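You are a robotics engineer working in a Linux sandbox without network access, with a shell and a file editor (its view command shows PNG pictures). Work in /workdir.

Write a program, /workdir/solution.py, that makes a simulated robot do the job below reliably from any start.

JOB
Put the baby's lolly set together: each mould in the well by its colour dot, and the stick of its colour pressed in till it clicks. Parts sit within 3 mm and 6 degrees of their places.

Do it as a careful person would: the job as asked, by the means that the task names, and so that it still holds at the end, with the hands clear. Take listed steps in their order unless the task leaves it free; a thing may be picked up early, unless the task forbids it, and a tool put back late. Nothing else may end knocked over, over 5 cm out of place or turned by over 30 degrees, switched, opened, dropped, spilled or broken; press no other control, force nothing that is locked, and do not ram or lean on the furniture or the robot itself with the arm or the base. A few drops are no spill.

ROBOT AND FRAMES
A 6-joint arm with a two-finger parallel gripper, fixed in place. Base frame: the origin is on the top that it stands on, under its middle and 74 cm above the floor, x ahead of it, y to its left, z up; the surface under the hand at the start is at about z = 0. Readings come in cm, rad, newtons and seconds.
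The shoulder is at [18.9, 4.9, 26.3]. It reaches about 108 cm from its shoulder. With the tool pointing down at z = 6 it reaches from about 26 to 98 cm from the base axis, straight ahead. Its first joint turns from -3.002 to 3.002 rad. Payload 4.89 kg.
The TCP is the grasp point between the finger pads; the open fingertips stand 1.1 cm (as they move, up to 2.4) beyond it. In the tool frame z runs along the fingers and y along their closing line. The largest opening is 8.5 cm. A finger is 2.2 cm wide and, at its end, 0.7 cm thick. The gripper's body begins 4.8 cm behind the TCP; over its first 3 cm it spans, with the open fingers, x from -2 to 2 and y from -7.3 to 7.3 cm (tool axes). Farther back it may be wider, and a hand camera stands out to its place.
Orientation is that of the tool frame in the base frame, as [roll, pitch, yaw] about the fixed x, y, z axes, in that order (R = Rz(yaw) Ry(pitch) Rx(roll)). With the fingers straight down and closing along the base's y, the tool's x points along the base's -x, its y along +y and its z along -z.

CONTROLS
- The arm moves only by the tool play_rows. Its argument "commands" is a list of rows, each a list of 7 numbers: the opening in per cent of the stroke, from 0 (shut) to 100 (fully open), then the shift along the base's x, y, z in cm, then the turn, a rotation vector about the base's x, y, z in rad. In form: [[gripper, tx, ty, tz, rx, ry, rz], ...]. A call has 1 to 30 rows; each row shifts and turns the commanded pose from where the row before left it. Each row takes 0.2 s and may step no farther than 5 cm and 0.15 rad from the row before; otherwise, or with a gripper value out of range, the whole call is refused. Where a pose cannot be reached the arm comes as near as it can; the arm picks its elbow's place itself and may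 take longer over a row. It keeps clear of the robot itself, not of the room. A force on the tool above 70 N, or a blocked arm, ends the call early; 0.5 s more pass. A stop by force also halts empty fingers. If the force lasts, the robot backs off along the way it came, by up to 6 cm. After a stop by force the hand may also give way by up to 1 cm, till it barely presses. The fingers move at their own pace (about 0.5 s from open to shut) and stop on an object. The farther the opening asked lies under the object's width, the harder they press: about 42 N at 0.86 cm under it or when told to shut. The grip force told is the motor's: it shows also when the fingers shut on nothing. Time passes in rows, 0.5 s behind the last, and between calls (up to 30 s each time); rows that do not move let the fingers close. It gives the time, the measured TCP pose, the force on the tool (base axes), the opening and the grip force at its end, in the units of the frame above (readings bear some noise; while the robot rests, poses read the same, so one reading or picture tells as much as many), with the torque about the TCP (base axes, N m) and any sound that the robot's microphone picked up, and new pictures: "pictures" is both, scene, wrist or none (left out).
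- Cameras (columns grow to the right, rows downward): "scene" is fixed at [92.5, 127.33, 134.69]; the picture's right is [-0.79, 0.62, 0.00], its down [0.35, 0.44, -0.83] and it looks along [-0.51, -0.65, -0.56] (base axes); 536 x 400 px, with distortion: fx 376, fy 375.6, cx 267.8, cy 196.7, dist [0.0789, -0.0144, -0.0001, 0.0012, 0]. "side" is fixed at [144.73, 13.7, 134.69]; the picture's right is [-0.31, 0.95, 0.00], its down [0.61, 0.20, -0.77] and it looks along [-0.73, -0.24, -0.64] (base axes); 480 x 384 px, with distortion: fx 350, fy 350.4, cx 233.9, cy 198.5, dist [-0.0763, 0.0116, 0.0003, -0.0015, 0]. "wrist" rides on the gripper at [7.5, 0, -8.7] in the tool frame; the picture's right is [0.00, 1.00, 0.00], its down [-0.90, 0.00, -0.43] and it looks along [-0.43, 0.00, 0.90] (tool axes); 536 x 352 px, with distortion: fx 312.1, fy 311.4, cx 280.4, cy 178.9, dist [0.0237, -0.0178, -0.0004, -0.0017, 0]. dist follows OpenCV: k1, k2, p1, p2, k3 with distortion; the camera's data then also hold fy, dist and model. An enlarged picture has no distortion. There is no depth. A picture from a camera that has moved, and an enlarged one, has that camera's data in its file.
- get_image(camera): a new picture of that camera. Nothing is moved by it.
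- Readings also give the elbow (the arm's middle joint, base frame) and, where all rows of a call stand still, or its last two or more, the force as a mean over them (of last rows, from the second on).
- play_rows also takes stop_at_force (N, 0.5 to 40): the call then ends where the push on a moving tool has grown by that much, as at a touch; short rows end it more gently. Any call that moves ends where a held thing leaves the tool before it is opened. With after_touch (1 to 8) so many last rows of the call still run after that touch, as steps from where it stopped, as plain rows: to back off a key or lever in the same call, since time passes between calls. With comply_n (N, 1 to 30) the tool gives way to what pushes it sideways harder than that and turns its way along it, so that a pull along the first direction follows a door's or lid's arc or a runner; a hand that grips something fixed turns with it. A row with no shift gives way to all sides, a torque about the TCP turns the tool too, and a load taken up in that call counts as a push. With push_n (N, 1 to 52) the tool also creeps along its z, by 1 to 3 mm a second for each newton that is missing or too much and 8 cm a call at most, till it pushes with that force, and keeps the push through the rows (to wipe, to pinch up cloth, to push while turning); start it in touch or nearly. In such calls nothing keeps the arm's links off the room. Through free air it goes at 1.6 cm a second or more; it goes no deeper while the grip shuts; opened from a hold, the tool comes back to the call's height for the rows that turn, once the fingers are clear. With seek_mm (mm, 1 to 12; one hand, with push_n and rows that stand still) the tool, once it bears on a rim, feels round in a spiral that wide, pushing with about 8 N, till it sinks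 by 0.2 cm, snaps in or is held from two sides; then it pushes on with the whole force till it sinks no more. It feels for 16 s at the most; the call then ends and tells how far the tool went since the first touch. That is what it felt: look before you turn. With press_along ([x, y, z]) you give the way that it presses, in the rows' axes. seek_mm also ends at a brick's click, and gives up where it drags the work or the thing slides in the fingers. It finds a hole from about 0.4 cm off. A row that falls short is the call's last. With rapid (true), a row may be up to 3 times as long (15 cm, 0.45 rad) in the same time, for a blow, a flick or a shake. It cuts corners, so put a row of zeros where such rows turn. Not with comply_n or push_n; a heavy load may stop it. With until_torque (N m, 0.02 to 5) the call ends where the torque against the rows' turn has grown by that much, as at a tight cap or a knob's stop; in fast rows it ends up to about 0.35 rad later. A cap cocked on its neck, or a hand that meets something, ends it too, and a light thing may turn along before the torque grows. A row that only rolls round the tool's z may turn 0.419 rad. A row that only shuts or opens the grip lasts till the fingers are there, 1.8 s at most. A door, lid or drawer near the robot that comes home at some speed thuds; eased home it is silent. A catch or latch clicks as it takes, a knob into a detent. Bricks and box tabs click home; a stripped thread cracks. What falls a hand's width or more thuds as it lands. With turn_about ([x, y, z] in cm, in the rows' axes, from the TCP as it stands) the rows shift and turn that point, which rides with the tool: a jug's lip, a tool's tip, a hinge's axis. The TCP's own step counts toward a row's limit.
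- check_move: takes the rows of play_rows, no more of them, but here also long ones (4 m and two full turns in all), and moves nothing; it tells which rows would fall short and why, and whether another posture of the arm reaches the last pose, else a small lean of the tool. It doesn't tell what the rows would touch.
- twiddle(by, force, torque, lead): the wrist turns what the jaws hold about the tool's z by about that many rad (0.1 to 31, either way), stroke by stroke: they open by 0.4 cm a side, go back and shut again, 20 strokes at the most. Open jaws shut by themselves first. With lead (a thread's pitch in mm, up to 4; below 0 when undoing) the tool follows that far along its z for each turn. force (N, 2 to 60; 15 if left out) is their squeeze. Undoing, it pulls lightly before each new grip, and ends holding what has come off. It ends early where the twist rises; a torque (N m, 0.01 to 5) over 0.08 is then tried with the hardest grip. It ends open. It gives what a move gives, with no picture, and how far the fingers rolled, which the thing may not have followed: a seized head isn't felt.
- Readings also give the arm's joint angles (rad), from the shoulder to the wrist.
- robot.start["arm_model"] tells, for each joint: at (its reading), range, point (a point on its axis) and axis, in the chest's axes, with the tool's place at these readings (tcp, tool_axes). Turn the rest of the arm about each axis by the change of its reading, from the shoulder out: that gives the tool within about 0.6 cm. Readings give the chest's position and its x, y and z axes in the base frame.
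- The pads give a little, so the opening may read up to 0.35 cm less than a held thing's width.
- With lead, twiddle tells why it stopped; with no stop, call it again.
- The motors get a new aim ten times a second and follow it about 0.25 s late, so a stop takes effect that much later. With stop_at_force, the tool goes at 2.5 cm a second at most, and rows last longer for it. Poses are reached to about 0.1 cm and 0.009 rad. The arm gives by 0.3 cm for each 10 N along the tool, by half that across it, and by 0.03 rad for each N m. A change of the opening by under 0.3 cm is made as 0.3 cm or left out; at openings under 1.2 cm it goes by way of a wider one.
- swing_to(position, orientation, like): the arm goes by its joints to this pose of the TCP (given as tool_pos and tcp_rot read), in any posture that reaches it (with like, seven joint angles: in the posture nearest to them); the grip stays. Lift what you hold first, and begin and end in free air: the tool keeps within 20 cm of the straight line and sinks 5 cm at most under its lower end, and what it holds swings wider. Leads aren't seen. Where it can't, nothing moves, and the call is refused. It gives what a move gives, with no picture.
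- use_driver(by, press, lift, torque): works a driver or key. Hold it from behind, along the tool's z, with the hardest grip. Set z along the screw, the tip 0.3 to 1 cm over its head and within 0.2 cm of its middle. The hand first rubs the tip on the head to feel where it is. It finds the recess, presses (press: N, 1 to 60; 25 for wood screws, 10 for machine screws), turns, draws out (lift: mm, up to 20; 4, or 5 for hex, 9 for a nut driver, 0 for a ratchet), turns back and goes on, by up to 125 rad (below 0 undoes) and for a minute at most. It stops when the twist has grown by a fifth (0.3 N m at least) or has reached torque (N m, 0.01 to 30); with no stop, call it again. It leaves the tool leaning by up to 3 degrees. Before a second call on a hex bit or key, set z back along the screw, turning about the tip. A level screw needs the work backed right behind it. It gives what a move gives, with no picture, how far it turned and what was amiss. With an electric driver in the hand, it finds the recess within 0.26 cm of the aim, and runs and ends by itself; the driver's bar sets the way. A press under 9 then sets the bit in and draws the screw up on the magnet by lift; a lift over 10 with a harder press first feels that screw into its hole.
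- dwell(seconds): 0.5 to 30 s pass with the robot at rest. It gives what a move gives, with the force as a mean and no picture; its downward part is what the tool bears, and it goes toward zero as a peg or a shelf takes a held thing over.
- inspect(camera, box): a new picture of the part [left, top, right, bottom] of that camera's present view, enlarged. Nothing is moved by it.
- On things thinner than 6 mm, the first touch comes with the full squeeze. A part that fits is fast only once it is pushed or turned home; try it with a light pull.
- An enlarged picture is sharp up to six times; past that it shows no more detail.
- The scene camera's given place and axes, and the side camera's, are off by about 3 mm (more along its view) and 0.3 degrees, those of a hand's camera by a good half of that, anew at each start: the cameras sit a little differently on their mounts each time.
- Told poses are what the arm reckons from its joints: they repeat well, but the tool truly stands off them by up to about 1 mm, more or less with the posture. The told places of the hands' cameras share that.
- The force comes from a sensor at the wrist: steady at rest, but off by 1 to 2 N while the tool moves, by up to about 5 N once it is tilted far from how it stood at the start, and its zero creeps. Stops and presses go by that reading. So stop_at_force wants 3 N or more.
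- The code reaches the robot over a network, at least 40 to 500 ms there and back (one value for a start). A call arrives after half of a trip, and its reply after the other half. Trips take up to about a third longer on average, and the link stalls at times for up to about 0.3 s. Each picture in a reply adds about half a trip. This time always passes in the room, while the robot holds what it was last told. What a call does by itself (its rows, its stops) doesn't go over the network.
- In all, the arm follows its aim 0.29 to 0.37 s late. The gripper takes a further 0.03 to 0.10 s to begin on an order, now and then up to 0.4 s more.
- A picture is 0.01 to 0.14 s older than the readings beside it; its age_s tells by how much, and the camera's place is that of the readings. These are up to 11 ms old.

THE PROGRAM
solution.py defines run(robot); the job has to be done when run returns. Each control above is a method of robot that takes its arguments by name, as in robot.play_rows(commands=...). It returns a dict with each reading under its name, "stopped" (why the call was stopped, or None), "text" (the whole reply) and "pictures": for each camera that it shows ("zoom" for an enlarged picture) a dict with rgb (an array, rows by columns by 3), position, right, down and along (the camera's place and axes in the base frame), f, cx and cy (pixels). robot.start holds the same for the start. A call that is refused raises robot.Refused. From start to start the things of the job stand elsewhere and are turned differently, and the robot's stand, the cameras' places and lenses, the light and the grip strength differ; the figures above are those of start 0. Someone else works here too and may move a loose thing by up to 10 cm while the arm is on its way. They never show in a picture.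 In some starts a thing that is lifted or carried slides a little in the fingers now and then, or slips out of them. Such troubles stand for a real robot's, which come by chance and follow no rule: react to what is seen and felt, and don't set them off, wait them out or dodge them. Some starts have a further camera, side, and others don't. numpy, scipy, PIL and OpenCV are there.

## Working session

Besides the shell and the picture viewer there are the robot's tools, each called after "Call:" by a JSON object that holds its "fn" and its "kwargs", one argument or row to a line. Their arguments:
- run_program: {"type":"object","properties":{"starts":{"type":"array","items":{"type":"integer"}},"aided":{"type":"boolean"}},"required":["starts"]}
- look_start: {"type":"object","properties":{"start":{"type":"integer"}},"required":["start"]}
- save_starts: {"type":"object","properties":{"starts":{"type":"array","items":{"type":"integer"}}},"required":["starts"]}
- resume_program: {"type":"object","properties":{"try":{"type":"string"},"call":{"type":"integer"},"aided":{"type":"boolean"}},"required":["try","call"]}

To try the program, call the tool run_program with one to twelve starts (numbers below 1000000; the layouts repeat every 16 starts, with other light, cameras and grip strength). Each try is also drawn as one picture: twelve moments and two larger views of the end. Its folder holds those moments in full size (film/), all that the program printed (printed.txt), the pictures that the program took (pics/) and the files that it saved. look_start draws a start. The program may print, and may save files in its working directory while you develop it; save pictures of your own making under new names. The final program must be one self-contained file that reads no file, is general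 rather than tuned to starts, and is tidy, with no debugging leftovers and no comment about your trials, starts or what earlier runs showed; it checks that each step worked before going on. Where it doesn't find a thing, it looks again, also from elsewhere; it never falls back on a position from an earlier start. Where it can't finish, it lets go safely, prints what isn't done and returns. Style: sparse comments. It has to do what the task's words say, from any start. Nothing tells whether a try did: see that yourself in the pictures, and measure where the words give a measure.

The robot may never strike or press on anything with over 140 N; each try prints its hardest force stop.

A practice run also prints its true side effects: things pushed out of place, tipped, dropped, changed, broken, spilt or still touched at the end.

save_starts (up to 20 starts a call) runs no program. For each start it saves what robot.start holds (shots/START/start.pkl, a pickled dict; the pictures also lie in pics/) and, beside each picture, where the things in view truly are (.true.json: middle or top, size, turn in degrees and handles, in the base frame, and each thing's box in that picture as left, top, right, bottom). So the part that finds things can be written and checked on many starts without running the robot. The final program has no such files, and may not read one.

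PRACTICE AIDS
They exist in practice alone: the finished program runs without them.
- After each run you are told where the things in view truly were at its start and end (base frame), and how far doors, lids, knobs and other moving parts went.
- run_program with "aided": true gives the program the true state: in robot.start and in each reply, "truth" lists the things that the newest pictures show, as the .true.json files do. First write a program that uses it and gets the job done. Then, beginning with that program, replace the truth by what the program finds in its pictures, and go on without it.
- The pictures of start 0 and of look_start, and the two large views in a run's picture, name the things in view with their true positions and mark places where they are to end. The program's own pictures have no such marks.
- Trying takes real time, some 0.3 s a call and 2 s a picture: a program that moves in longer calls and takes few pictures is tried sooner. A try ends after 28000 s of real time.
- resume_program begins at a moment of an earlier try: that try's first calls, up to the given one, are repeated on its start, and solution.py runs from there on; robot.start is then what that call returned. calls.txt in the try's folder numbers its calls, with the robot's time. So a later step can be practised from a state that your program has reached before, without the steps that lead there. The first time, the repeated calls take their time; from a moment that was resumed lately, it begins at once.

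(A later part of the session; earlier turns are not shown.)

```bash
cd /workdir && sed -n 901,1335p solution.py
```

```text
        if not any(self.go(goal) for goal in goals):
            raise Trouble('there is no way to there')

    def must(self, arrived):
        self.feel()
        if not arrived:
            raise Trouble('the arm was stopped')

    def feel(self):
        if self.held and self.arm.state['grasp_force'] < 1.5:
            part, self.held = self.held, None
            part.last_seen = self.arm.tool[:3, 3]
            raise Trouble(f'the {part} slipped out')

    def withdraw(self):
        if not self.held:
            self.arm.slide(backed(self.arm.aim, np.clip(SAFE - self.arm.aim[2, 3], 0, 5)), 1.5)
        self.arm.slide(self.raised(self.arm.aim, SAFE), 1.5)

    # Looking

    def look(self):
        picture = self.robot.get_image(camera='wrist')['pictures']['wrist']
        return View(picture, self.arm.tool, self.arm.width, self.mount)

    def look_from(self, goals):
        return [self.look() for goal in goals if self.go(goal, 3)]

    def overviews(self, azimuths, radius=53):
        return self.look_from(
            pose(np.r_[FIRST_AXIS + radius * np.array([np.cos(azimuth), np.sin(azimuth)]), SURVEY_HEIGHT],
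                 attitude(azimuth + np.pi / 2, -CAMERA_TILT)) for azimuth in np.radians(azimuths))

    def survey(self):
        self.must(self.arm.slide(shifted(self.arm.aim, UP * max(0, SURVEY_HEIGHT - self.arm.aim[2, 3]))))
        self.arm.opening = 1.5
        views = []
        for azimuths, radius in (((-80, -60, -40, -20, 0, 20), 53), ((40, 60, 80), 53), ((30, 0, -30, -60, -95), 42)):
            views += self.overviews(azimuths, radius)
            found = find_stand(views)
            if found:
                self.stand, self.slots = found
                self.sort_out(self.parts, lambda part: find_parts(views, part.colour, RESTS[part.name][:1]))
                if all(part.pose is not None for part in self.parts):
                    break
        if not found:
            raise Trouble('the stand is not in sight')
        leaflet = find_leaflet(views)
        if leaflet.score > 60:
            self.leaflet = solids(LEAFLET, leaflet.pose)
        self.parts.sort(key=lambda part: -self.slots[part.colour])
        return views

    def sort_out(self, parts, finds_of):
        """Give each spot to the part whose shape fits it best."""
        for part in parts:
            part.pose = None
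        finds = [(find, part) for part in parts for find in finds_of(part) if find.score > 0.66]
        for find, part in sorted(finds, key=lambda pair: -pair[0].score):
            twin = self.twin(part)
            apart = twin.pose is None or misfit(find.pose, twin.pose)[0] > 3.5
            if part.pose is None and (apart or find.shape is part.kind.seated):
                self.note(part, find.shape, find.pose)

    def calibrate(self, views):
        front = heading(self.stand[:, 1])
        stations = ((0, -0.44, 34), (1.3, -0.3, 30), (0, 0.35, 26), (-1.2, -0.2, 30), (0, -0.2, 21))
        views = views + self.look_from(viewpoint(self.stand[:3, 3], front + side, lean, distance)
                                       for side, lean, distance in stations)
        mount, error = calibrate(views, self.stand, self.slots)
        views[-1].remount(mount)
        if error > 0.05 or not self.track_stand(views[-1:]):
            raise Trouble('the views of the stand disagree')
        self.mount = mount

    def track_stand(self, views, tolerance=0.12):
        frame = find_row(views, self.slots, tolerance)
        if frame is None:
            return False
        for part in self.parts:
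            if part.seated:
                self.note(part, part.shape, frame @ np.linalg.inv(self.stand) @ part.pose)
        self.stand = frame
        return True

    def see_stand(self, slot):
        """A view that shows the dots about a place in the row."""
        stations = [(0, -0.1), (0, -0.4), (0.8, -0.3), (-0.8, -0.3), (np.pi, -0.2)]
        for attempt in range(4):
            before = self.stand
            middle, front = carry(before, [np.clip(slot, -1, 1) * PITCH, 0, 0]), heading(before[:, 1])
            self.travel(*(self.raised(viewpoint(middle, front + side, lean, 23), SAFE)
                          for side, lean in stations[attempt // 2:]))
            view = self.look()
            if not self.track_stand([view]):
                self.track_stand(self.overviews((-60, -35, -10, 15), 46) if attempt == 2 else self.around(middle), 0.4)
            elif misfit(self.stand, before)[0] < 2:
                return view
        raise Trouble('the dots are not in sight')

    def finds(self, part, views):
        """Where the views may show a part, be it loose or in its well."""
        shape = part.kind.seated
        finds = find_parts(views, part.colour, RESTS[part.name], self.lookalikes(part))
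        if part.name == 'mould' or self.twin(part).seated:
            finds.append(Find(shape, *refit(views, part.colour, shape, self.place(part), self.lookalikes(part, shape))))
        return finds

    def gone(self, part, views):
        """Whether the views show where a part was, and not its colour there."""
        patches = [view.maps[part.colour][view.draw(part.shape, part.pose) > Sighting(view, part.colour).cover]
                   for view in views]
        return max((np.mean(patch > 0) for patch in patches if len(patch) > 60), default=1) < 0.25

    def around(self, spot):
        outward = heading(spot[:2] - FIRST_AXIS)
        return self.look_from(viewpoint(spot * [1, 1, 0], outward + side, lean, 36)
                              for side, lean in ((0.6, 0.1), (2.0, 0.1), (3.2, -0.25), (4.6, 0.1)))

    def seek(self, part):
        """Look round where a part was last seen, then all over; others that have moved are found anew with it."""
        self.arm.opening = 1.5
        for near in (True, False):
            if near and part.last_seen is not None:
                views = self.around(part.last_seen)
            else:
                views = self.overviews((-85, -65, -45, -25, -5, 15, 35), 46 if near else 56)
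            lost = [other for other in self.parts if other.pose is None or not other.seated and self.gone(other, views)]
            self.sort_out(lost, lambda other: self.finds(other, views))
            if part.pose is not None:
                return
        part.last_seen = None
        raise Trouble(f'the {part} is not in sight')

    def refit(self, part, view):
        return refit([view], part.colour, part.shape, part.pose, self.lookalikes(part, part.shape))

    def remeasure(self, part, view):
        """Fit a resting part anew; how far it is from where it was thought to be."""
        result = self.refit(part, view)
        if result.score < 0.7:
            part.pose = None
            raise Trouble(f'the {part} is not where it was')
        shift, angle = misfit(result.pose, part.pose)
        self.note(part, part.shape, result.pose)
        return shift + 2 * angle

    def take_stock(self):
        """Measure the stand and the held part anew, as that may have slid in the fingers."""
        view = self.look()
        self.track_stand([view])
        part, before = self.held, view.tool @ self.grip
        result = measure_held(view, part.colour, part.kind.body, before, self.lookalikes(part))
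        shift, angle = misfit(result.pose, before)
        if result.score > 0.75 and (shift > 0.2 or angle > 0.035):
            self.grip = np.linalg.inv(view.tool) @ result.pose

    def inspect(self, part, view):
        """Make sure that a part is home, from a second viewpoint if the first leaves doubt."""
        result = self.refit(part, view)
        if result.score < 0.7 or not self.within(part, result.pose, 0.3, 0.1):
            part.done = False
            self.remeasure(part, self.see_stand(self.slots[part.colour]))
            if not self.within(part, part.pose, 0.3, 0.1):
                raise Trouble(f'the {part} is not in its place')
        part.done = True

    def check_mould(self, mould):
        """Before its stick goes in, look whether a mould has left its place."""
        view = self.look()
        result = self.refit(mould, view)
        if self.gone(mould, [view]) or result.score > 0.7 and not self.within(mould, result.pose, 0.45, 0.15):
            mould.done, mould.pose = False, None
            raise Trouble(f'the {mould} has left its place')

    # Errands: the sites to which a part may be taken

    def vacant(self, part, frames, radius):
        others = [other.pose[:2, 3] for other in self.parts if other is not part and other.pose is not None]
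        return [frame for frame in frames if all(np.linalg.norm(frame[:2, 3] - other) > radius for other in others)]

    def bare_table(self, part):
        return self.vacant(part, [self.stand @ pose([x, 11, -STAND_TOP]) for x in (0, 8, -8)], 8)

    def homes(self, part):
        return [self.place(part) @ flip for flip in FLIPS]

    def stopovers(self, part):
        """Upright, for a new grasp: a stick in the rack, a mould on the table."""
        sites = self.vacant(part, self.holes, 3)
        if part.name == 'mould':
            sites = [spot @ pose(UP * MOULD_HEIGHT, turn('z', yaw))
                     for spot in self.bare_table(part) for yaw in (0, np.pi / 2)]
        return [site @ flip for site in sites for flip in FLIPS]

    def turnings(self, part):
        """Lying as it does, but in the open and with its top away from the robot."""
        axes = turn('z', -heading(part.rested[:3, 2])) @ part.rested[:3, :3]
        rise = -UP * lowest(part.kind.body, pose([0, 0, 0], axes))
        return [pose(spot[:3, 3] + rise, turn('z', heading(spot[:2, 3] - FIRST_AXIS)) @ axes)
                for spot in self.bare_table(part)]

    def landing(self, part, grip, width, sites):
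        """The index of the handiest site at which the hand has room to set a part down, or None."""
        hand, obstacles, options = hand_shape(width + 0.7), self.obstacles(part), []
        for index, site in enumerate(sites):
            tool = site @ np.linalg.inv(grip)
            poses = [shifted(tool, UP * z) for z in (10, 4, 0)]
            swept = poses + [backed(tool, 7)]
            if (plausible(tool) and clearance(hand, swept, obstacles) > 0.05
                    and clearance(hand, swept, self.leaflet) > 1.5):
                options.append((-tool[:3, 0] @ self.stand[:3, 1], index, poses + [shifted(tool, -0.7 * UP)]))
        for spare, (_, index, poses) in itertools.product((1.5, 0), sorted(options)):
            if self.attains([drawn_in(frame, spare) for frame in poses]):
                return index
        return None

    # Taking up

    def grasps(self, part):
        """Ways to take a part, the handiest first."""
        kind, options = part.kind, []
        for quarter, lean, aside in itertools.product(range(4), LEANS, (0, 0.5, -0.5)):
            edgewise = quarter % 2 == 0
            width = kind.widths[edgewise]
            tool = (part.pose @ pose(UP * kind.hold, attitude(quarter * np.pi / 2, lean))
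                    @ pose([aside, 0, -PAD - abs(aside)]))
            lift = max(0, lowest(kind.body, part.pose) + 0.3 - lowest(finger_shape(width)[:2], tool))
            tool, slant = shifted(tool, UP * lift), np.pi - tilt(tool)
            if slant > 1.05 or abs(tool[2, 1]) > 0.4 or not plausible(tool):
                continue
            room = clearance(hand_shape(4), [tool, backed(tool, 10)], self.leaflet, 5)
            # The camera sees a held stick's blade only where the hand leans its way.
            cost = (abs(lean - kind.lean) + 0.6 * (lean < kind.lean - 0.05 and kind.lean > 0)
                    + 0.7 * edgewise + 2 * abs(aside))
            cost += lift + max(0, slant - 0.7) + 0.15 * (5 - room) + 0.05 * abs(winding(tool)[1] - np.pi)
            if room > 1:
                options.append((cost, Grasp(np.linalg.inv(part.pose) @ tool, width)))
        return [grasp for _, grasp in sorted(options, key=lambda option: option[0])]

    def open_for(self, poses, width, obstacles):
        """Open the fingers as far as there is room for them in these poses; false if there is none."""
        for opening in (width + 1.6, width + 0.9):
            if clearance(hand_shape(opening), poses, obstacles) > 0.1:
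                # Reach is checked with the fingers as they stand.
                if abs(self.arm.width - opening) > 0.15:
                    self.arm.grip(opening)
                if self.attains([drawn_in(frame, 0.2) for frame in poses[::2]]):
                    return True
        return False

    def approach(self, part):
        """Go before a part for the handiest grasp that has room at both ends of the carry."""
        obstacles = self.obstacles(part)
        errands = (self.homes, self.stopovers) if upright(part.pose) else (self.stopovers, self.homes, self.turnings)
        for errand, grasp in itertools.product(errands, self.grasps(part)):
            tool = part.pose @ grasp.tool
            poses = [backed(tool, back) for back in (10, 7, 4.5, 2, 0)] + [shifted(tool, UP * z) for z in (4, 8, 12)]
            if (self.open_for(poses, grasp.width, obstacles)
                    and self.landing(part, np.linalg.inv(grasp.tool), grasp.width, errand(part)) is not None
                    and self.go(poses[0])):
                self.errand = errand
                return grasp
        raise Trouble(f'there is no room to grasp the {part}')

    def pick(self, part):
        arm = self.arm
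        for _ in range(3):
            grasp = self.approach(part)
            if self.remeasure(part, self.look()) < 1.2:
                break
        for back, allowed in ((4.5, 0.8), (0, 0.6)):
            self.must(arm.slide(backed(part.pose @ grasp.tool, back), 0.5, stop_at_force=5))
            arm.settle()
            if self.remeasure(part, self.look()) > allowed:
                raise Trouble(f'the {part} has moved')
        self.must(arm.slide(part.pose @ grasp.tool))
        arm.clasp(grasp.width, part.kind.squeeze)
        if abs(arm.width - grasp.width) > 0.25:
            arm.grip(max(arm.width, grasp.width) + 0.9)
            raise Trouble(f'the fingers missed the {part}')
        self.held, self.grip, part.pose = part, np.linalg.inv(grasp.tool), None

    # Setting down

    def release(self):
        self.feel()
        self.arm.grip(self.arm.width + 0.7)
        self.held.last_seen, self.held = self.arm.tool[:3, 3], None
        self.must(self.arm.slide(backed(self.arm.aim, 7), 1.5))

    def lower(self):
        """Set the held part down on what is below it."""
        depth = lowest(self.outline(), self.arm.aim) + 0.3
        self.arm.slide(shifted(self.arm.aim, -UP * depth), 0.4, stop_at_force=4)
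        self.release()

    def hover(self, part, errand):
        """Bring the held part over a site; gives the tool's pose as a function of the part's height above it."""
        def above(height):
            return shifted(errand(part)[index] @ np.linalg.inv(self.grip), UP * height)

        for _ in range(3):
            index = self.landing(part, self.grip, self.arm.width, errand(part))
            if index is None:
                raise Trouble(f'there is no room to set the {part} down')
            self.travel(self.raised(above(0), SAFE))
            self.take_stock()
            shift, angle = misfit(self.raised(above(0), SAFE), self.arm.aim)
            if shift + part.kind.depth * angle < 1:
                break
        return above

    def park(self, part, errand):
        tool = self.hover(part, errand)(0)
        site = tool @ self.grip
        self.must(self.arm.slide(self.raised(tool, SAFE)))
        self.lower()
        self.note(part, STICK_TOP if part.name == 'stick' and upright(site) else part.kind.body, site)

    def seat(self, part, above):
        arm = self.arm
        self.must(arm.slide(above(4.2), 0.5, stop_at_force=4))
        self.take_stock()
        self.must(arm.slide(above(3.8), 0.4, stop_at_force=4))
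        arm.slide(above(-0.6), 0.25, stop_at_force=4)
        self.feel()
        if arm.tool[2, 3] > above(0.8)[2, 3]:
            raise Trouble('the mould did not go into its well')
        self.release()
        self.note(part, MOULD_TOP, self.place(part))

    def press(self, part):
        """Push the held stick down, step by step, till it clicks."""
        def height(tool):
            return (tool @ self.grip)[2, 3] - SEAT

        arm = self.arm
        rest, push, moving, arm.heard = arm.force[2], 0, True, ''
        while moving and not arm.heard and height(arm.aim) > -2 and push < PRESS_LIMIT:
            step = 0.1 if push > 12 else 0.45 if height(arm.aim) > 0.7 else 0.2
            moving = arm.slide(shifted(arm.aim, -step * UP), 0.15)
            push = arm.force[2] - rest
        arm.slide(shifted(arm.aim, UP * max(0, arm.tool[2, 3] - arm.aim[2, 3])))
        part.clicked |= 'snap' in arm.heard or 'click' in arm.heard
        if not part.clicked and height(arm.tool) > ON_RIM:
            part.shape = STICK
            raise Trouble('the stick stands on the rim')
        # Drawing a stick back once its plug is in would lift the mould.
        self.release()
        self.note(part, LOLLY, self.place(part))
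        if not part.clicked:
            raise Trouble('the stick did not click')

    def deliver(self, part):
        self.see_stand(self.slots[part.colour])
        above = self.hover(part, self.homes)
        if part.name == 'mould':
            return self.seat(part, above)
        self.check_mould(self.twin(part))
        self.must(self.arm.slide(above(BLADE + 1), 0.5, stop_at_force=4))
        self.must(self.arm.slide(above(ENGAGED), 0.4, stop_at_force=4))
        self.press(part)

    # The job

    def handle(self, part):
        """Take a part home or, where the hand can't, one move nearer to it."""
        if not self.held:
            if part.pose is None:
                self.seek(part)
            if part.seated and self.within(part, part.pose, 0.3, 0.1) and (part.name == 'mould' or part.clicked):
                return self.inspect(part, self.look())
            self.pick(part)
        if part.shape is LOLLY:
            self.press(part)
        else:
            self.must(self.arm.slide(self.raised(self.arm.aim, SAFE), 1.5))
            if self.errand != self.homes:
                return self.park(part, self.errand)
            self.deliver(part)
        self.inspect(part, self.look())

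    def attempt(self, topic, step, *arguments):
        """Run a step; if it fails, say why and draw the hand clear."""
        try:
            step(*arguments)
            return True
        except (Trouble, self.robot.Refused) as trouble:
            print(f'{topic}: {trouble}')
            self.withdraw()
            return False

    def empty_hand(self, part):
        if self.held:
            self.attempt(part, self.park, part, self.stopovers)
        if self.held:
            self.attempt(part, self.lower)

    def fit_in(self, part):
        setbacks = 0
        for _ in range(12):
            if part.done or setbacks == 6 or part.name == 'stick' and not self.twin(part).done:
                break
            if not self.attempt(part, self.handle, part):
                setbacks += 1
                if setbacks == 3:
                    self.empty_hand(part)
                    part.pose = None
        self.empty_hand(part)

    def review(self):
        view = self.see_stand(0)
        for part in self.parts:
            if part.done and (part.name == 'stick' or not self.twin(part).seated):
                self.attempt(part, self.inspect, part, view)

    def work(self):
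        if not any(self.attempt('survey', lambda: self.calibrate(self.survey())) for _ in range(3)):
            return
        for _ in range(3):
            for mould, stick in zip(self.parts[::2], self.parts[1::2]):
                for part in (mould, stick, mould, stick):
                    self.fit_in(part)
            self.attempt('review', self.review)
            if all(part.done for part in self.parts):
                break
        self.arm.slide(self.raised(self.arm.aim, LEAFLET_HEIGHT + 2))


def run(robot):
    job = Job(robot)
    job.work()
    left = [str(part) for part in job.parts if not part.done]
    print('Not done: ' + ', '.join(left) if left else 'The lolly set is put together.')
```

Call:
{"fn": "run_program", "kwargs": {
  "starts": [7008,7009,7010,7011,7012,7013,7014,7015,7016,7017,7018,7019]
}}

```text
start 7008: the program ran to its end; ended at 614 s after 360 calls; force stops 0; side effects: none; picture: runs/029_start7008/film.png
truly, at the start (base frame, cm): lolly stand middle [46.7, -23.5, 1.8], turned 180.0 degrees; red lolly mould middle [83.2, -29.0, 3.5], turned -170.0 degrees; yellow lolly mould middle [70.8, -22.1, 3.5], turned -170.0 degrees; green lolly mould middle [81.6, -20.1, 3.5], turned -170.0 degrees; blue lolly mould middle [72.4, -30.9, 3.5], turned -170.0 degrees; purple lolly mould middle [77.0, -25.5, 3.5], turned -170.0 degrees; red lolly stick middle [15.8, -37.7, 5.1], turned -96.0 degrees; yellow lolly stick middle [17.6, -21.6, 5.1], turned -96.0 degrees; green lolly stick middle [16.4, -32.3, 5.1], turned -96.0 degrees; blue lolly stick middle [18.2, -16.2, 5.1], turned -96.0 degrees; purple lolly stick middle [17.0, -27.0, 5.1], turned -96.0 degrees
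truly, at the end (base frame, cm): lolly stand middle [46.7, -23.5, 1.8], turned 180.0 degrees; red lolly mould middle [58.2, -24.3, 3.9], turned -180.0 degrees; yellow lolly mould middle [52.4, -24.3, 3.9], turned -180.0 degrees; green lolly mould middle [46.7, -24.4, 3.9], turned -180.0 degrees; blue lolly mould middle [40.9, -24.3, 3.9], turned 180.0 degrees; purple lolly mould middle [35.1, -24.3, 3.9], turned 180.0 degrees; red lolly stick middle [58.2, -24.3, 6.6], turned 0.0 degrees; yellow lolly stick middle [52.4, -24.3, 6.6], turned 0.0 degrees; green lolly stick middle [46.7, -24.3, 6.6], turned 0.0 degrees; blue lolly stick middle [40.9, -24.3, 6.5], turned 0.0 degrees; purple lolly stick middle [35.1, -24.2, 6.5], turned 0.0 degrees; leaflet middle [46.9, -50.1, 13.3], turned 179.0 degrees; cream stick tray middle [17.0, -27.0, 2.8], turned 174.0 degrees; cream mould tray middle [77.0, -25.5, 0.7], turned -170.0 degrees
The lolly set is put together.

start 7009: the program ran to its end; ended at 488 s after 377 calls; force stops 0; side effects: none; picture: runs/029_start7009/film.png
truly, at the start (base frame, cm): lolly stand middle [41.8, 9.1, 1.8], turned -130.0 degrees; red lolly mould middle [75.8, 26.1, 3.5], turned -143.0 degrees; yellow lolly mould middle [61.6, 26.6, 3.5], turned -143.0 degrees; green lolly mould middle [70.3, 33.3, 3.5], turned -143.0 degrees; blue lolly mould middle [67.0, 19.5, 3.5], turned -143.0 degrees; purple lolly mould middle [68.7, 26.4, 3.5], turned -143.0 degrees; red lolly stick middle [34.0, -25.5, 5.1], turned -42.0 degrees; yellow lolly stick middle [22.0, -14.6, 5.1], turned -42.0 degrees; green lolly stick middle [30.0, -21.9, 5.1], turned -42.0 degrees; blue lolly stick middle [18.0, -11.0, 5.1], turned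 -42.0 degrees; purple lolly stick middle [26.0, -18.3, 5.1], turned -42.0 degrees; leaflet middle [63.3, -12.3, 13.3], turned -135.0 degrees; cream stick tray middle [26.0, -18.3, 2.8], turned -132.0 degrees
truly, at the end (base frame, cm): lolly stand middle [41.8, 9.2, 1.8], turned -130.0 degrees; red lolly mould middle [49.9, 17.7, 3.9], turned -130.0 degrees; yellow lolly mould middle [46.2, 13.2, 3.9], turned -129.0 degrees; green lolly mould middle [42.5, 8.7, 3.9], turned -130.0 degrees; blue lolly mould middle [38.8, 4.2, 3.9], turned -130.0 degrees; purple lolly mould middle [35.2, -0.3, 3.9], turned -130.0 degrees; red lolly stick middle [49.9, 17.7, 6.5], turned -129.0 degrees; yellow lolly stick middle [46.1, 13.2, 6.5], turned -129.0 degrees; green lolly stick middle [42.5, 8.7, 6.5], turned -129.0 degrees; blue lolly stick middle [38.8, 4.2, 6.5], turned 51.0 degrees; purple lolly stick middle [35.2, -0.3, 6.6], turned -129.0 degrees; leaflet middle [63.3, -12.3, 13.3], turned -135.0 degrees; cream stick tray middle [26.0, -18.3, 2.8], turned -132.0 degrees; cream mould tray middle [68.7, 26.4, 0.7], turned -143.0 degrees
The lolly set is put together.

start 7010: the program ran to its end; ended at 479 s after 365 calls; force stops 0; side effects: none; picture: runs/029_start7010/film.png
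truly, at the start (base frame, cm): lolly stand middle [50.3, -26.2, 1.8], turned 176.0 degrees; red lolly mould middle [87.3, -34.7, 3.5], turned -172.0 degrees; yellow lolly mould middle [75.1, -27.4, 3.5], turned -172.0 degrees; green lolly mould middle [86.0, -25.8, 3.5], turned -172.0 degrees; blue lolly mould middle [76.4, -36.3, 3.5], turned -172.0 degrees; purple lolly mould middle [81.2, -31.0, 3.5], turned -172.0 degrees; red lolly stick middle [22.1, -41.3, 5.1], turned -92.0 degrees; yellow lolly stick middle [22.6, -25.1, 5.1], turned -92.0 degrees; green lolly stick middle [22.2, -35.9, 5.1], turned -92.0 degrees; blue lolly stick middle [22.7, -19.7, 5.1], turned -92.0 degrees; purple lolly stick middle [22.4, -30.5, 5.1], turned -92.0 degrees; cream stick tray middle [22.4, -30.5, 2.8], turned 178.0 degrees; leaflet middle [50.2, -53.5, 13.3], turned 180.0 degrees
truly, at the end (base frame, cm): lolly stand middle [50.3, -26.2, 1.8], turned 176.0 degrees; red lolly mould middle [61.8, -27.9, 3.9], turned 176.0 degrees; yellow lolly mould middle [56.1, -27.4, 3.9], turned 176.0 degrees; green lolly mould middle [50.3, -27.0, 3.9], turned 176.0 degrees; blue lolly mould middle [44.5, -26.5, 3.9], turned 176.0 degrees; purple lolly mould middle [38.7, -26.2, 3.9], turned 176.0 degrees; red lolly stick middle [61.8, -27.8, 6.5], turned 176.0 degrees; yellow lolly stick middle [56.1, -27.4, 6.5], turned -4.0 degrees; green lolly stick middle [50.3, -27.0, 6.5], turned -4.0 degrees; blue lolly stick middle [44.5, -26.5, 6.5], turned -4.0 degrees; purple lolly stick middle [38.7, -26.2, 6.6], turned -4.0 degrees; leaflet middle [50.2, -53.5, 13.3], turned 180.0 degrees; cream stick tray middle [22.4, -30.5, 2.8], turned 178.0 degrees; cream mould tray middle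 [81.2, -31.0, 0.7], turned -172.0 degrees
The lolly set is put together.

start 7011: the program ran to its end; ended at 611 s after 369 calls; force stops 0; side effects: none; picture: runs/029_start7011/film.png
truly, at the start (base frame, cm): lolly stand middle [49.3, -19.2, 1.8], turned -161.0 degrees; red lolly mould middle [84.9, -21.5, 3.5], turned -168.0 degrees; yellow lolly mould middle [72.3, -15.0, 3.5], turned -168.0 degrees; green lolly mould middle [83.0, -12.7, 3.5], turned -168.0 degrees; blue lolly mould middle [74.2, -23.8, 3.5], turned -168.0 degrees; purple lolly mould middle [78.6, -18.2, 3.5], turned -168.0 degrees; red lolly stick middle [18.5, -34.4, 5.1], turned -102.0 degrees; yellow lolly stick middle [21.8, -18.5, 5.1], turned -102.0 degrees; green lolly stick middle [19.6, -29.1, 5.1], turned -102.0 degrees; blue lolly stick middle [22.9, -13.2, 5.1], turned -102.0 degrees; purple lolly stick middle [20.7, -23.8, 5.1], turned -102.0 degrees
truly, at the end (base frame, cm): lolly stand middle [49.3, -19.2, 1.8], turned -161.0 degrees; red lolly mould middle [60.5, -16.0, 3.9], turned -160.0 degrees; yellow lolly mould middle [55.0, -17.9, 3.9], turned -160.0 degrees; green lolly mould middle [49.5, -19.8, 3.9], turned -160.0 degrees; blue lolly mould middle [44.1, -21.8, 3.9], turned -161.0 degrees; purple lolly mould middle [38.6, -23.7, 3.9], turned -161.0 degrees; red lolly stick middle [60.5, -16.0, 6.5], turned 19.0 degrees; yellow lolly stick middle [55.0, -17.9, 6.5], turned 20.0 degrees; green lolly stick middle [49.5, -19.8, 6.6], turned 19.0 degrees; blue lolly stick middle [44.1, -21.7, 6.5], turned 19.0 degrees; purple lolly stick middle [38.6, -23.6, 6.5], turned 20.0 degrees; leaflet middle [50.2, -46.4, 13.3], turned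 180.0 degrees; cream stick tray middle [20.7, -23.8, 2.8], turned 168.0 degrees; cream mould tray middle [78.6, -18.2, 0.7], turned -168.0 degrees
The lolly set is put together.

start 7012: the program ran to its end; ended at 514 s after 373 calls; force stops 0; side effects: none; picture: runs/029_start7012/film.png
truly, at the start (base frame, cm): lolly stand middle [47.5, -20.7, 1.8], turned 159.0 degrees; red lolly mould middle [82.0, -31.4, 3.5], turned 180.0 degrees; yellow lolly mould middle [71.0, -22.3, 3.5], turned 180.0 degrees; green lolly mould middle [82.0, -22.4, 3.5], turned 180.0 degrees; blue lolly mould middle [71.0, -31.3, 3.5], turned 180.0 degrees; purple lolly mould middle [76.5, -26.9, 3.5], turned 180.0 degrees; red lolly stick middle [18.1, -38.7, 5.1], turned -91.0 degrees; yellow lolly stick middle [18.5, -22.5, 5.1], turned -91.0 degrees; green lolly stick middle [18.3, -33.3, 5.1], turned -91.0 degrees; blue lolly stick middle [18.6, -17.1, 5.1], turned -91.0 degrees; purple lolly stick middle [18.4, -27.9, 5.1], turned -91.0 degrees; cream stick tray middle [18.4, -27.9, 2.8], turned 179.0 degrees; leaflet middle [46.7, -50.0, 13.3], turned 180.0 degrees
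truly, at the end (base frame, cm): lolly stand middle [47.5, -20.7, 1.8], turned 159.0 degrees; red lolly mould middle [58.0, -25.6, 3.9], turned 159.0 degrees; yellow lolly mould middle [52.6, -23.4, 3.9], turned 159.0 degrees; green lolly mould middle [47.2, -21.3, 3.9], turned 159.0 degrees; blue lolly mould middle [41.8, -19.4, 3.9], turned 160.0 degrees; purple lolly mould middle [36.3, -17.2, 3.9], turned 159.0 degrees; red lolly stick middle [58.1, -25.5, 6.5], turned -21.0 degrees; yellow lolly stick middle [52.6, -23.3, 6.5], turned -21.0 degrees; green lolly stick middle [47.2, -21.3, 6.5], turned -21.0 degrees; blue lolly stick middle [41.8, -19.3, 6.5], turned -21.0 degrees; purple lolly stick middle [36.3, -17.2, 6.6], turned -21.0 degrees; leaflet middle [46.7, -50.0, 13.3], turned 180.0 degrees; cream stick tray middle [18.4, -27.9, 2.8], turned 179.0 degrees; cream mould tray middle [76.5, -26.9, 0.7], turned 180.0 degrees
The lolly set is put together.

start 7013: the program ran to its end; ended at 456 s after 373 calls; force stops 0; side effects: none; picture: runs/029_start7013/film.png
truly, at the start (base frame, cm): lolly stand middle [46.1, -22.0, 1.8], turned 178.0 degrees; red lolly mould middle [83.8, -31.7, 3.5], turned 170.0 degrees; yellow lolly mould middle [74.4, -21.0, 3.5], turned 170.0 degrees; green lolly mould middle [85.3, -22.8, 3.5], turned 170.0 degrees; blue lolly mould middle [72.9, -29.8, 3.5], turned 170.0 degrees; purple lolly mould middle [79.1, -26.3, 3.5], turned 170.0 degrees; red lolly stick middle [16.7, -38.2, 5.1], turned -98.0 degrees; yellow lolly stick middle [19.0, -22.2, 5.1], turned -98.0 degrees; green lolly stick middle [17.5, -32.9, 5.1], turned -98.0 degrees; blue lolly stick middle [19.8, -16.8,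 5.1], turned -98.0 degrees; purple lolly stick middle [18.3, -27.5, 5.1], turned -98.0 degrees; leaflet middle [46.7, -50.0, 13.3], turned 180.0 degrees; cream stick tray middle [18.3, -27.5, 2.8], turned 172.0 degrees
truly, at the end (base frame, cm): lolly stand middle [46.1, -22.0, 1.8], turned 178.0 degrees; red lolly mould middle [57.7, -23.2, 3.9], turned 178.0 degrees; yellow lolly mould middle [51.9, -22.9, 3.9], turned 178.0 degrees; green lolly mould middle [46.1, -22.7, 3.9], turned 178.0 degrees; blue lolly mould middle [40.2, -22.6, 3.9], turned 178.0 degrees; purple lolly mould middle [34.5, -22.3, 3.9], turned 178.0 degrees; red lolly stick middle [57.7, -23.1, 6.5], turned -2.0 degrees; yellow lolly stick middle [51.9, -22.8, 6.6], turned -2.0 degrees; green lolly stick middle [46.1, -22.6, 6.5], turned -2.0 degrees; blue lolly stick middle [40.2, -22.5, 6.6], turned -2.0 degrees; purple lolly stick middle [34.5, -22.2, 6.5], turned -2.0 degrees; leaflet middle [46.7, -50.0, 13.3], turned 180.0 degrees; cream stick tray middle [18.2, -27.5, 2.8], turned 172.0 degrees
The lolly set is put together.

start 7014: the program ran to its end; ended at 452 s after 369 calls; force stops 0; side effects: none; picture: runs/029_start7014/film.png
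truly, at the start (base frame, cm): lolly stand middle [46.7, -23.5, 1.8], turned 180.0 degrees; red lolly mould middle [82.8, -30.5, 3.5], turned -176.0 degrees; yellow lolly mould middle [71.2, -22.4, 3.5], turned -176.0 degrees; green lolly mould middle [82.1, -21.5, 3.5], turned -176.0 degrees; blue lolly mould middle [71.9, -31.3, 3.5], turned -176.0 degrees; purple lolly mould middle [77.0, -26.4, 3.5], turned -176.0 degrees; red lolly stick middle [17.8, -37.9, 5.1], turned -90.0 degrees; yellow lolly stick middle [17.8, -21.7, 5.1], turned -90.0 degrees; green lolly stick middle [17.8, -32.5, 5.1], turned -90.0 degrees; blue lolly stick middle [17.8, -16.3, 5.1], turned -90.0 degrees; purple lolly stick middle [17.8, -27.1, 5.1], turned -90.0 degrees; cream stick tray middle [17.8, -27.1, 2.8], turned -180.0 degrees; leaflet middle [46.7, -50.0, 13.3], turned 180.0 degrees
truly, at the end (base frame, cm): lolly stand middle [46.7, -23.5, 1.8], turned 180.0 degrees; red lolly mould middle [58.3, -24.3, 3.9], turned 179.0 degrees; yellow lolly mould middle [52.5, -24.2, 3.9], turned -180.0 degrees; green lolly mould middle [46.8, -24.3, 3.9], turned 179.0 degrees; blue lolly mould middle [41.0, -24.3, 3.9], turned -180.0 degrees; purple lolly mould middle [35.2, -24.2, 3.9], turned -179.0 degrees; red lolly stick middle [58.3, -24.3, 6.5], turned 0.0 degrees; yellow lolly stick middle [52.5, -24.2, 6.6], turned 0.0 degrees; green lolly stick middle [46.8, -24.3, 6.6], turned 0.0 degrees; blue lolly stick middle [41.0, -24.2, 6.5], turned 0.0 degrees; purple lolly stick middle [35.2, -24.2, 6.5], turned 0.0 degrees; leaflet middle [46.7, -50.0, 13.3], turned 180.0 degrees; cream stick tray middle [17.8, -27.1, 2.8], turned -180.0 degrees; cream mould tray middle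 [77.0, -26.4, 0.7], turned -176.0 degrees
The lolly set is put together.

start 7015: the program ran to its end; ended at 483 s after 376 calls; force stops 0; side effects: none; picture: runs/029_start7015/film.png
truly, at the start (base frame, cm): lolly stand middle [46.5, -22.7, 1.8], turned -179.0 degrees; red lolly mould middle [83.1, -31.4, 3.5], turned -176.0 degrees; yellow lolly mould middle [71.4, -23.2, 3.5], turned -176.0 degrees; green lolly mould middle [82.4, -22.4, 3.5], turned -176.0 degrees; blue lolly mould middle [72.1, -32.2, 3.5], turned -176.0 degrees; purple lolly mould middle [77.2, -27.3, 3.5], turned -176.0 degrees; red lolly stick middle [19.7, -38.8, 5.1], turned -90.0 degrees; yellow lolly stick middle [19.7, -22.6, 5.1], turned -90.0 degrees; green lolly stick middle [19.7, -33.4, 5.1], turned -90.0 degrees; blue lolly stick middle [19.7, -17.2, 5.1], turned -90.0 degrees; purple lolly stick middle [19.7, -28.0, 5.1], turned -90.0 degrees; leaflet middle [46.7, -50.0, 13.3], turned 180.0 degrees; cream stick tray middle [19.7, -28.0, 2.8], turned 180.0 degrees
truly, at the end (base frame, cm): lolly stand middle [46.5, -22.7, 1.8], turned -179.0 degrees; red lolly mould middle [58.0, -23.3, 3.9], turned -178.0 degrees; yellow lolly mould middle [52.3, -23.4, 3.9], turned -179.0 degrees; green lolly mould middle [46.5, -23.5, 3.9], turned -179.0 degrees; blue lolly mould middle [40.7, -23.6, 3.9], turned -178.0 degrees; purple lolly mould middle [34.9, -23.8, 3.9], turned -179.0 degrees; red lolly stick middle [58.0, -23.3, 6.6], turned 2.0 degrees; yellow lolly stick middle [52.3, -23.3, 6.5], turned 2.0 degrees; green lolly stick middle [46.5, -23.5, 6.5], turned 2.0 degrees; blue lolly stick middle [40.7, -23.6, 6.5], turned 2.0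 degrees; purple lolly stick middle [34.9, -23.7, 6.5], turned 1.0 degrees; leaflet middle [46.7, -50.0, 13.3], turned 180.0 degrees; cream stick tray middle [19.6, -28.0, 2.8], turned -180.0 degrees; cream mould tray middle [77.2, -27.3, 0.7], turned -176.0 degrees
The lolly set is put together.

start 7016: the program ran to its end; ended at 477 s after 372 calls; force stops 0; side effects: none; picture: runs/029_start7016/film.png
truly, at the start (base frame, cm): lolly stand middle [45.9, -22.9, 1.8], turned -165.0 degrees; red lolly mould middle [81.4, -28.0, 3.5], turned -180.0 degrees; yellow lolly mould middle [70.3, -19.1, 3.5], turned -180.0 degrees; green lolly mould middle [81.3, -19.0, 3.5], turned -180.0 degrees; blue lolly mould middle [70.4, -28.1, 3.5], turned -180.0 degrees; purple lolly mould middle [75.8, -23.5, 3.5], turned -180.0 degrees; red lolly stick middle [19.7, -38.8, 5.1], turned -90.0 degrees; yellow lolly stick middle [19.7, -22.6, 5.1], turned -90.0 degrees; green lolly stick middle [19.7, -33.4, 5.1], turned -90.0 degrees; blue lolly stick middle [19.7, -17.2, 5.1], turned -90.0 degrees; purple lolly stick middle [19.7, -28.0, 5.1], turned -90.0 degrees; cream mould tray middle [75.8, -23.5, 0.7], turned -180.0 degrees
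truly, at the end (base frame, cm): lolly stand middle [45.9, -22.9, 1.8], turned -165.0 degrees; red lolly mould middle [57.4, -20.7, 3.9], turned -164.0 degrees; yellow lolly mould middle [51.8, -22.2, 3.9], turned -165.0 degrees; green lolly mould middle [46.2, -23.6, 3.9], turned -165.0 degrees; blue lolly mould middle [40.6, -25.2, 3.9], turned -165.0 degrees; purple lolly mould middle [34.9, -26.6, 3.9], turned -165.0 degrees; red lolly stick middle [57.4, -20.7, 6.6], turned 14.0 degrees; yellow lolly stick middle [51.8, -22.1, 6.6], turned 15.0 degrees; green lolly stick middle [46.2, -23.5, 6.5], turned 15.0 degrees; blue lolly stick middle [40.6, -25.2, 6.5], turned 15.0 degrees; purple lolly stick middle [34.9, -26.6, 6.5], turned 15.0 degrees; leaflet middle [46.7, -50.0, 13.3], turned 180.0 degrees; cream stick tray middle [19.7, -28.0, 2.8], turned 180.0 degrees; cream mould tray middle [75.8, -23.5, 0.7], turned -180.0 degrees
The lolly set is put together.

start 7017: the program ran to its end; ended at 459 s after 370 calls; force stops 0; side effects: none; picture: runs/029_start7017/film.png
truly, at the start (base frame, cm): lolly stand middle [44.6, 6.4, 1.8], turned -135.0 degrees; red lolly mould middle [73.6, 26.2, 3.5], turned -135.0 degrees; yellow lolly mould middle [59.4, 24.8, 3.5], turned -135.0 degrees; green lolly mould middle [67.2, 32.6, 3.5], turned -135.0 degrees; blue lolly mould middle [65.8, 18.4, 3.5], turned -135.0 degrees; purple lolly mould middle [66.5, 25.5, 3.5], turned -135.0 degrees; red lolly stick middle [34.4, -25.0, 5.1], turned -52.0 degrees; yellow lolly stick middle [24.3, -12.3, 5.1], turned -52.0 degrees; green lolly stick middle [31.0, -20.8, 5.1], turned -52.0 degrees; blue lolly stick middle [20.9, -8.1,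 5.1], turned -52.0 degrees; purple lolly stick middle [27.7, -16.6, 5.1], turned -52.0 degrees; leaflet middle [63.7, -12.2, 13.3], turned -135.0 degrees
truly, at the end (base frame, cm): lolly stand middle [44.6, 6.4, 1.8], turned -135.0 degrees; red lolly mould middle [53.4, 14.0, 3.9], turned -135.0 degrees; yellow lolly mould middle [49.2, 10.0, 3.9], turned -135.0 degrees; green lolly mould middle [45.1, 5.8, 3.9], turned -135.0 degrees; blue lolly mould middle [41.1, 1.8, 3.9], turned -135.0 degrees; purple lolly mould middle [37.0, -2.3, 3.9], turned -135.0 degrees; red lolly stick middle [53.4, 14.1, 6.5], turned -135.0 degrees; yellow lolly stick middle [49.1, 10.0, 6.6], turned 45.0 degrees; green lolly stick middle [45.1, 5.8, 6.5], turned -135.0 degrees; blue lolly stick middle [41.1, 1.8, 6.5], turned 46.0 degrees; purple lolly stick middle [37.0, -2.4, 6.5], turned -135.0 degrees; leaflet middle [63.7, -12.2, 13.3], turned -135.0 degrees; cream stick tray middle [27.7, -16.6, 2.8], turned -142.0 degrees; cream mould tray middle [66.5, 25.5, 0.7], turned -135.0 degrees
yellow stick: the arm was stopped
The lolly set is put together.

start 7018: the program ran to its end; ended at 477 s after 381 calls; force stops 0; side effects: none; picture: runs/029_start7018/film.png
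truly, at the start (base frame, cm): lolly stand middle [49.8, -25.3, 1.8], turned -169.0 degrees; red lolly mould middle [86.1, -33.1, 3.5], turned -174.0 degrees; yellow lolly mould middle [74.3, -25.2, 3.5], turned -174.0 degrees; green lolly mould middle [85.2, -24.2, 3.5], turned -174.0 degrees; blue lolly mould middle [75.2, -34.2, 3.5], turned -174.0 degrees; purple lolly mould middle [80.2, -29.2, 3.5], turned -174.0 degrees; red lolly stick middle [21.9, -42.4, 5.1], turned -96.0 degrees; yellow lolly stick middle [23.5, -26.3, 5.1], turned -96.0 degrees; green lolly stick middle [22.4, -37.0, 5.1], turned -96.0 degrees; blue lolly stick middle [24.0, -20.9, 5.1], turned -96.0 degrees; purple lolly stick middle [22.9, -31.6, 5.1], turned -96.0 degrees; cream stick tray middle [22.9, -31.6, 2.8], turned 174.0 degrees; leaflet middle [50.2, -53.5, 13.3], turned 180.0 degrees
truly, at the end (base frame, cm): lolly stand middle [49.8, -25.3, 1.8], turned -169.0 degrees; red lolly mould middle [61.3, -23.9, 3.9], turned -169.0 degrees; yellow lolly mould middle [55.7, -24.9, 3.9], turned -169.0 degrees; green lolly mould middle [50.0, -26.1, 3.9], turned -169.0 degrees; blue lolly mould middle [44.3, -27.1, 3.9], turned -169.0 degrees; purple lolly mould middle [38.6, -28.2, 3.9], turned -169.0 degrees; red lolly stick middle [61.3, -23.8, 6.5], turned 11.0 degrees; yellow lolly stick middle [55.7, -24.8, 6.6], turned 11.0 degrees; green lolly stick middle [50.0, -26.0, 6.5], turned 11.0 degrees; blue lolly stick middle [44.2, -27.1, 6.6], turned 11.0 degrees; purple lolly stick middle [38.6, -28.2, 6.5], turned 11.0 degrees; leaflet middle [50.2, -53.5, 13.3], turned 180.0 degrees; cream stick tray middle [22.9, -31.6, 2.8], turned 174.0 degrees; cream mould tray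 middle [80.2, -29.2, 0.7], turned -174.0 degrees
The lolly set is put together.

start 7019: the program ran to its end; ended at 589 s after 376 calls; force stops 0; side effects: none; picture: runs/029_start7019/film.png
truly, at the start (base frame, cm): lolly stand middle [49.8, -19.6, 1.8], turned -179.0 degrees; red lolly mould middle [88.7, -24.5, 3.5], turned -171.0 degrees; yellow lolly mould middle [76.4, -17.4, 3.5], turned -171.0 degrees; green lolly mould middle [87.2, -15.6, 3.5], turned -171.0 degrees; blue lolly mould middle [77.8, -26.3, 3.5], turned -171.0 degrees; purple lolly mould middle [82.5, -20.9, 3.5], turned -171.0 degrees; red lolly stick middle [23.2, -35.3, 5.1], turned -90.0 degrees; yellow lolly stick middle [23.2, -19.1, 5.1], turned -90.0 degrees; green lolly stick middle [23.2, -29.9, 5.1], turned -90.0 degrees; blue lolly stick middle [23.2, -13.7, 5.1], turned -90.0 degrees; purple lolly stick middle [23.2, -24.5, 5.1], turned -90.0 degrees; leaflet middle [50.2, -46.4, 13.3], turned 180.0 degrees
truly, at the end (base frame, cm): lolly stand middle [49.8, -19.6, 1.8], turned -179.0 degrees; red lolly mould middle [61.4, -20.3, 3.9], turned -179.0 degrees; yellow lolly mould middle [55.6, -20.4, 3.9], turned -179.0 degrees; green lolly mould middle [49.9, -20.3, 3.9], turned -179.0 degrees; blue lolly mould middle [44.1, -20.5, 3.9], turned -179.0 degrees; purple lolly mould middle [38.3, -20.6, 3.9], turned -179.0 degrees; red lolly stick middle [61.4, -20.3, 6.6], turned 1.0 degrees; yellow lolly stick middle [55.6, -20.3, 6.5], turned 1.0 degrees; green lolly stick middle [49.9, -20.3, 6.5], turned 1.0 degrees; blue lolly stick middle [44.1, -20.5, 6.5], turned 1.0 degrees; purple lolly stick middle [38.3, -20.6, 6.5], turned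 1.0 degrees; leaflet middle [50.2, -46.4, 13.3], turned 180.0 degrees; cream stick tray middle [23.2, -24.5, 2.8], turned -180.0 degrees; cream mould tray middle [82.5, -20.9, 0.7], turned -171.0 degrees
The lolly set is put together.
```

```bash
cd /workdir && ls runs/029_start7017 runs/029_start7017/film; cat runs/029_start7017/printed.txt; grep -n -i "stop\|short" runs/029_start7017/calls.txt | grep -v "stop_at_force" | head; head -5 runs/029_start7017/calls.txt | cut -c1-300; ls dev
```

```text
runs/029_start7017:
calls.txt
film
film.png
pics
printed.txt
solution.py

runs/029_start7017/film:
00_0s.png
01_32s.png
02_56s.png
03_78s.png
04_102s.png
05_130s.png
06_157s.png
07_197s.png
08_248s.png
09_309s.png
10_389s.png
11_459s.png
yellow stick: the arm was stopped
The lolly set is put together.
1 1.1 s play_rows
2 1.1 s check_move
3 7.6 s play_rows
4 7.7 s get_image
5 7.8 s check_move
build.sh
colstat.py
e1.py
e10.py
e11.py
e12.py
e2.py
e3.py
e4.py
e5.py
e6.py
e7.py
e8.py
e9.py
ev.py
evset.py
evsurvey.py
geo.py
held.py
lib0.py
lib1.py
mkset.py
mont.py
off.py
p_survey.py
press.py
resume_tail.py
seg.py
set.pkl
shapefit.py
t1.py
t2.py
t3.py
t4.py
t5.py
t6.py
t7.py
```

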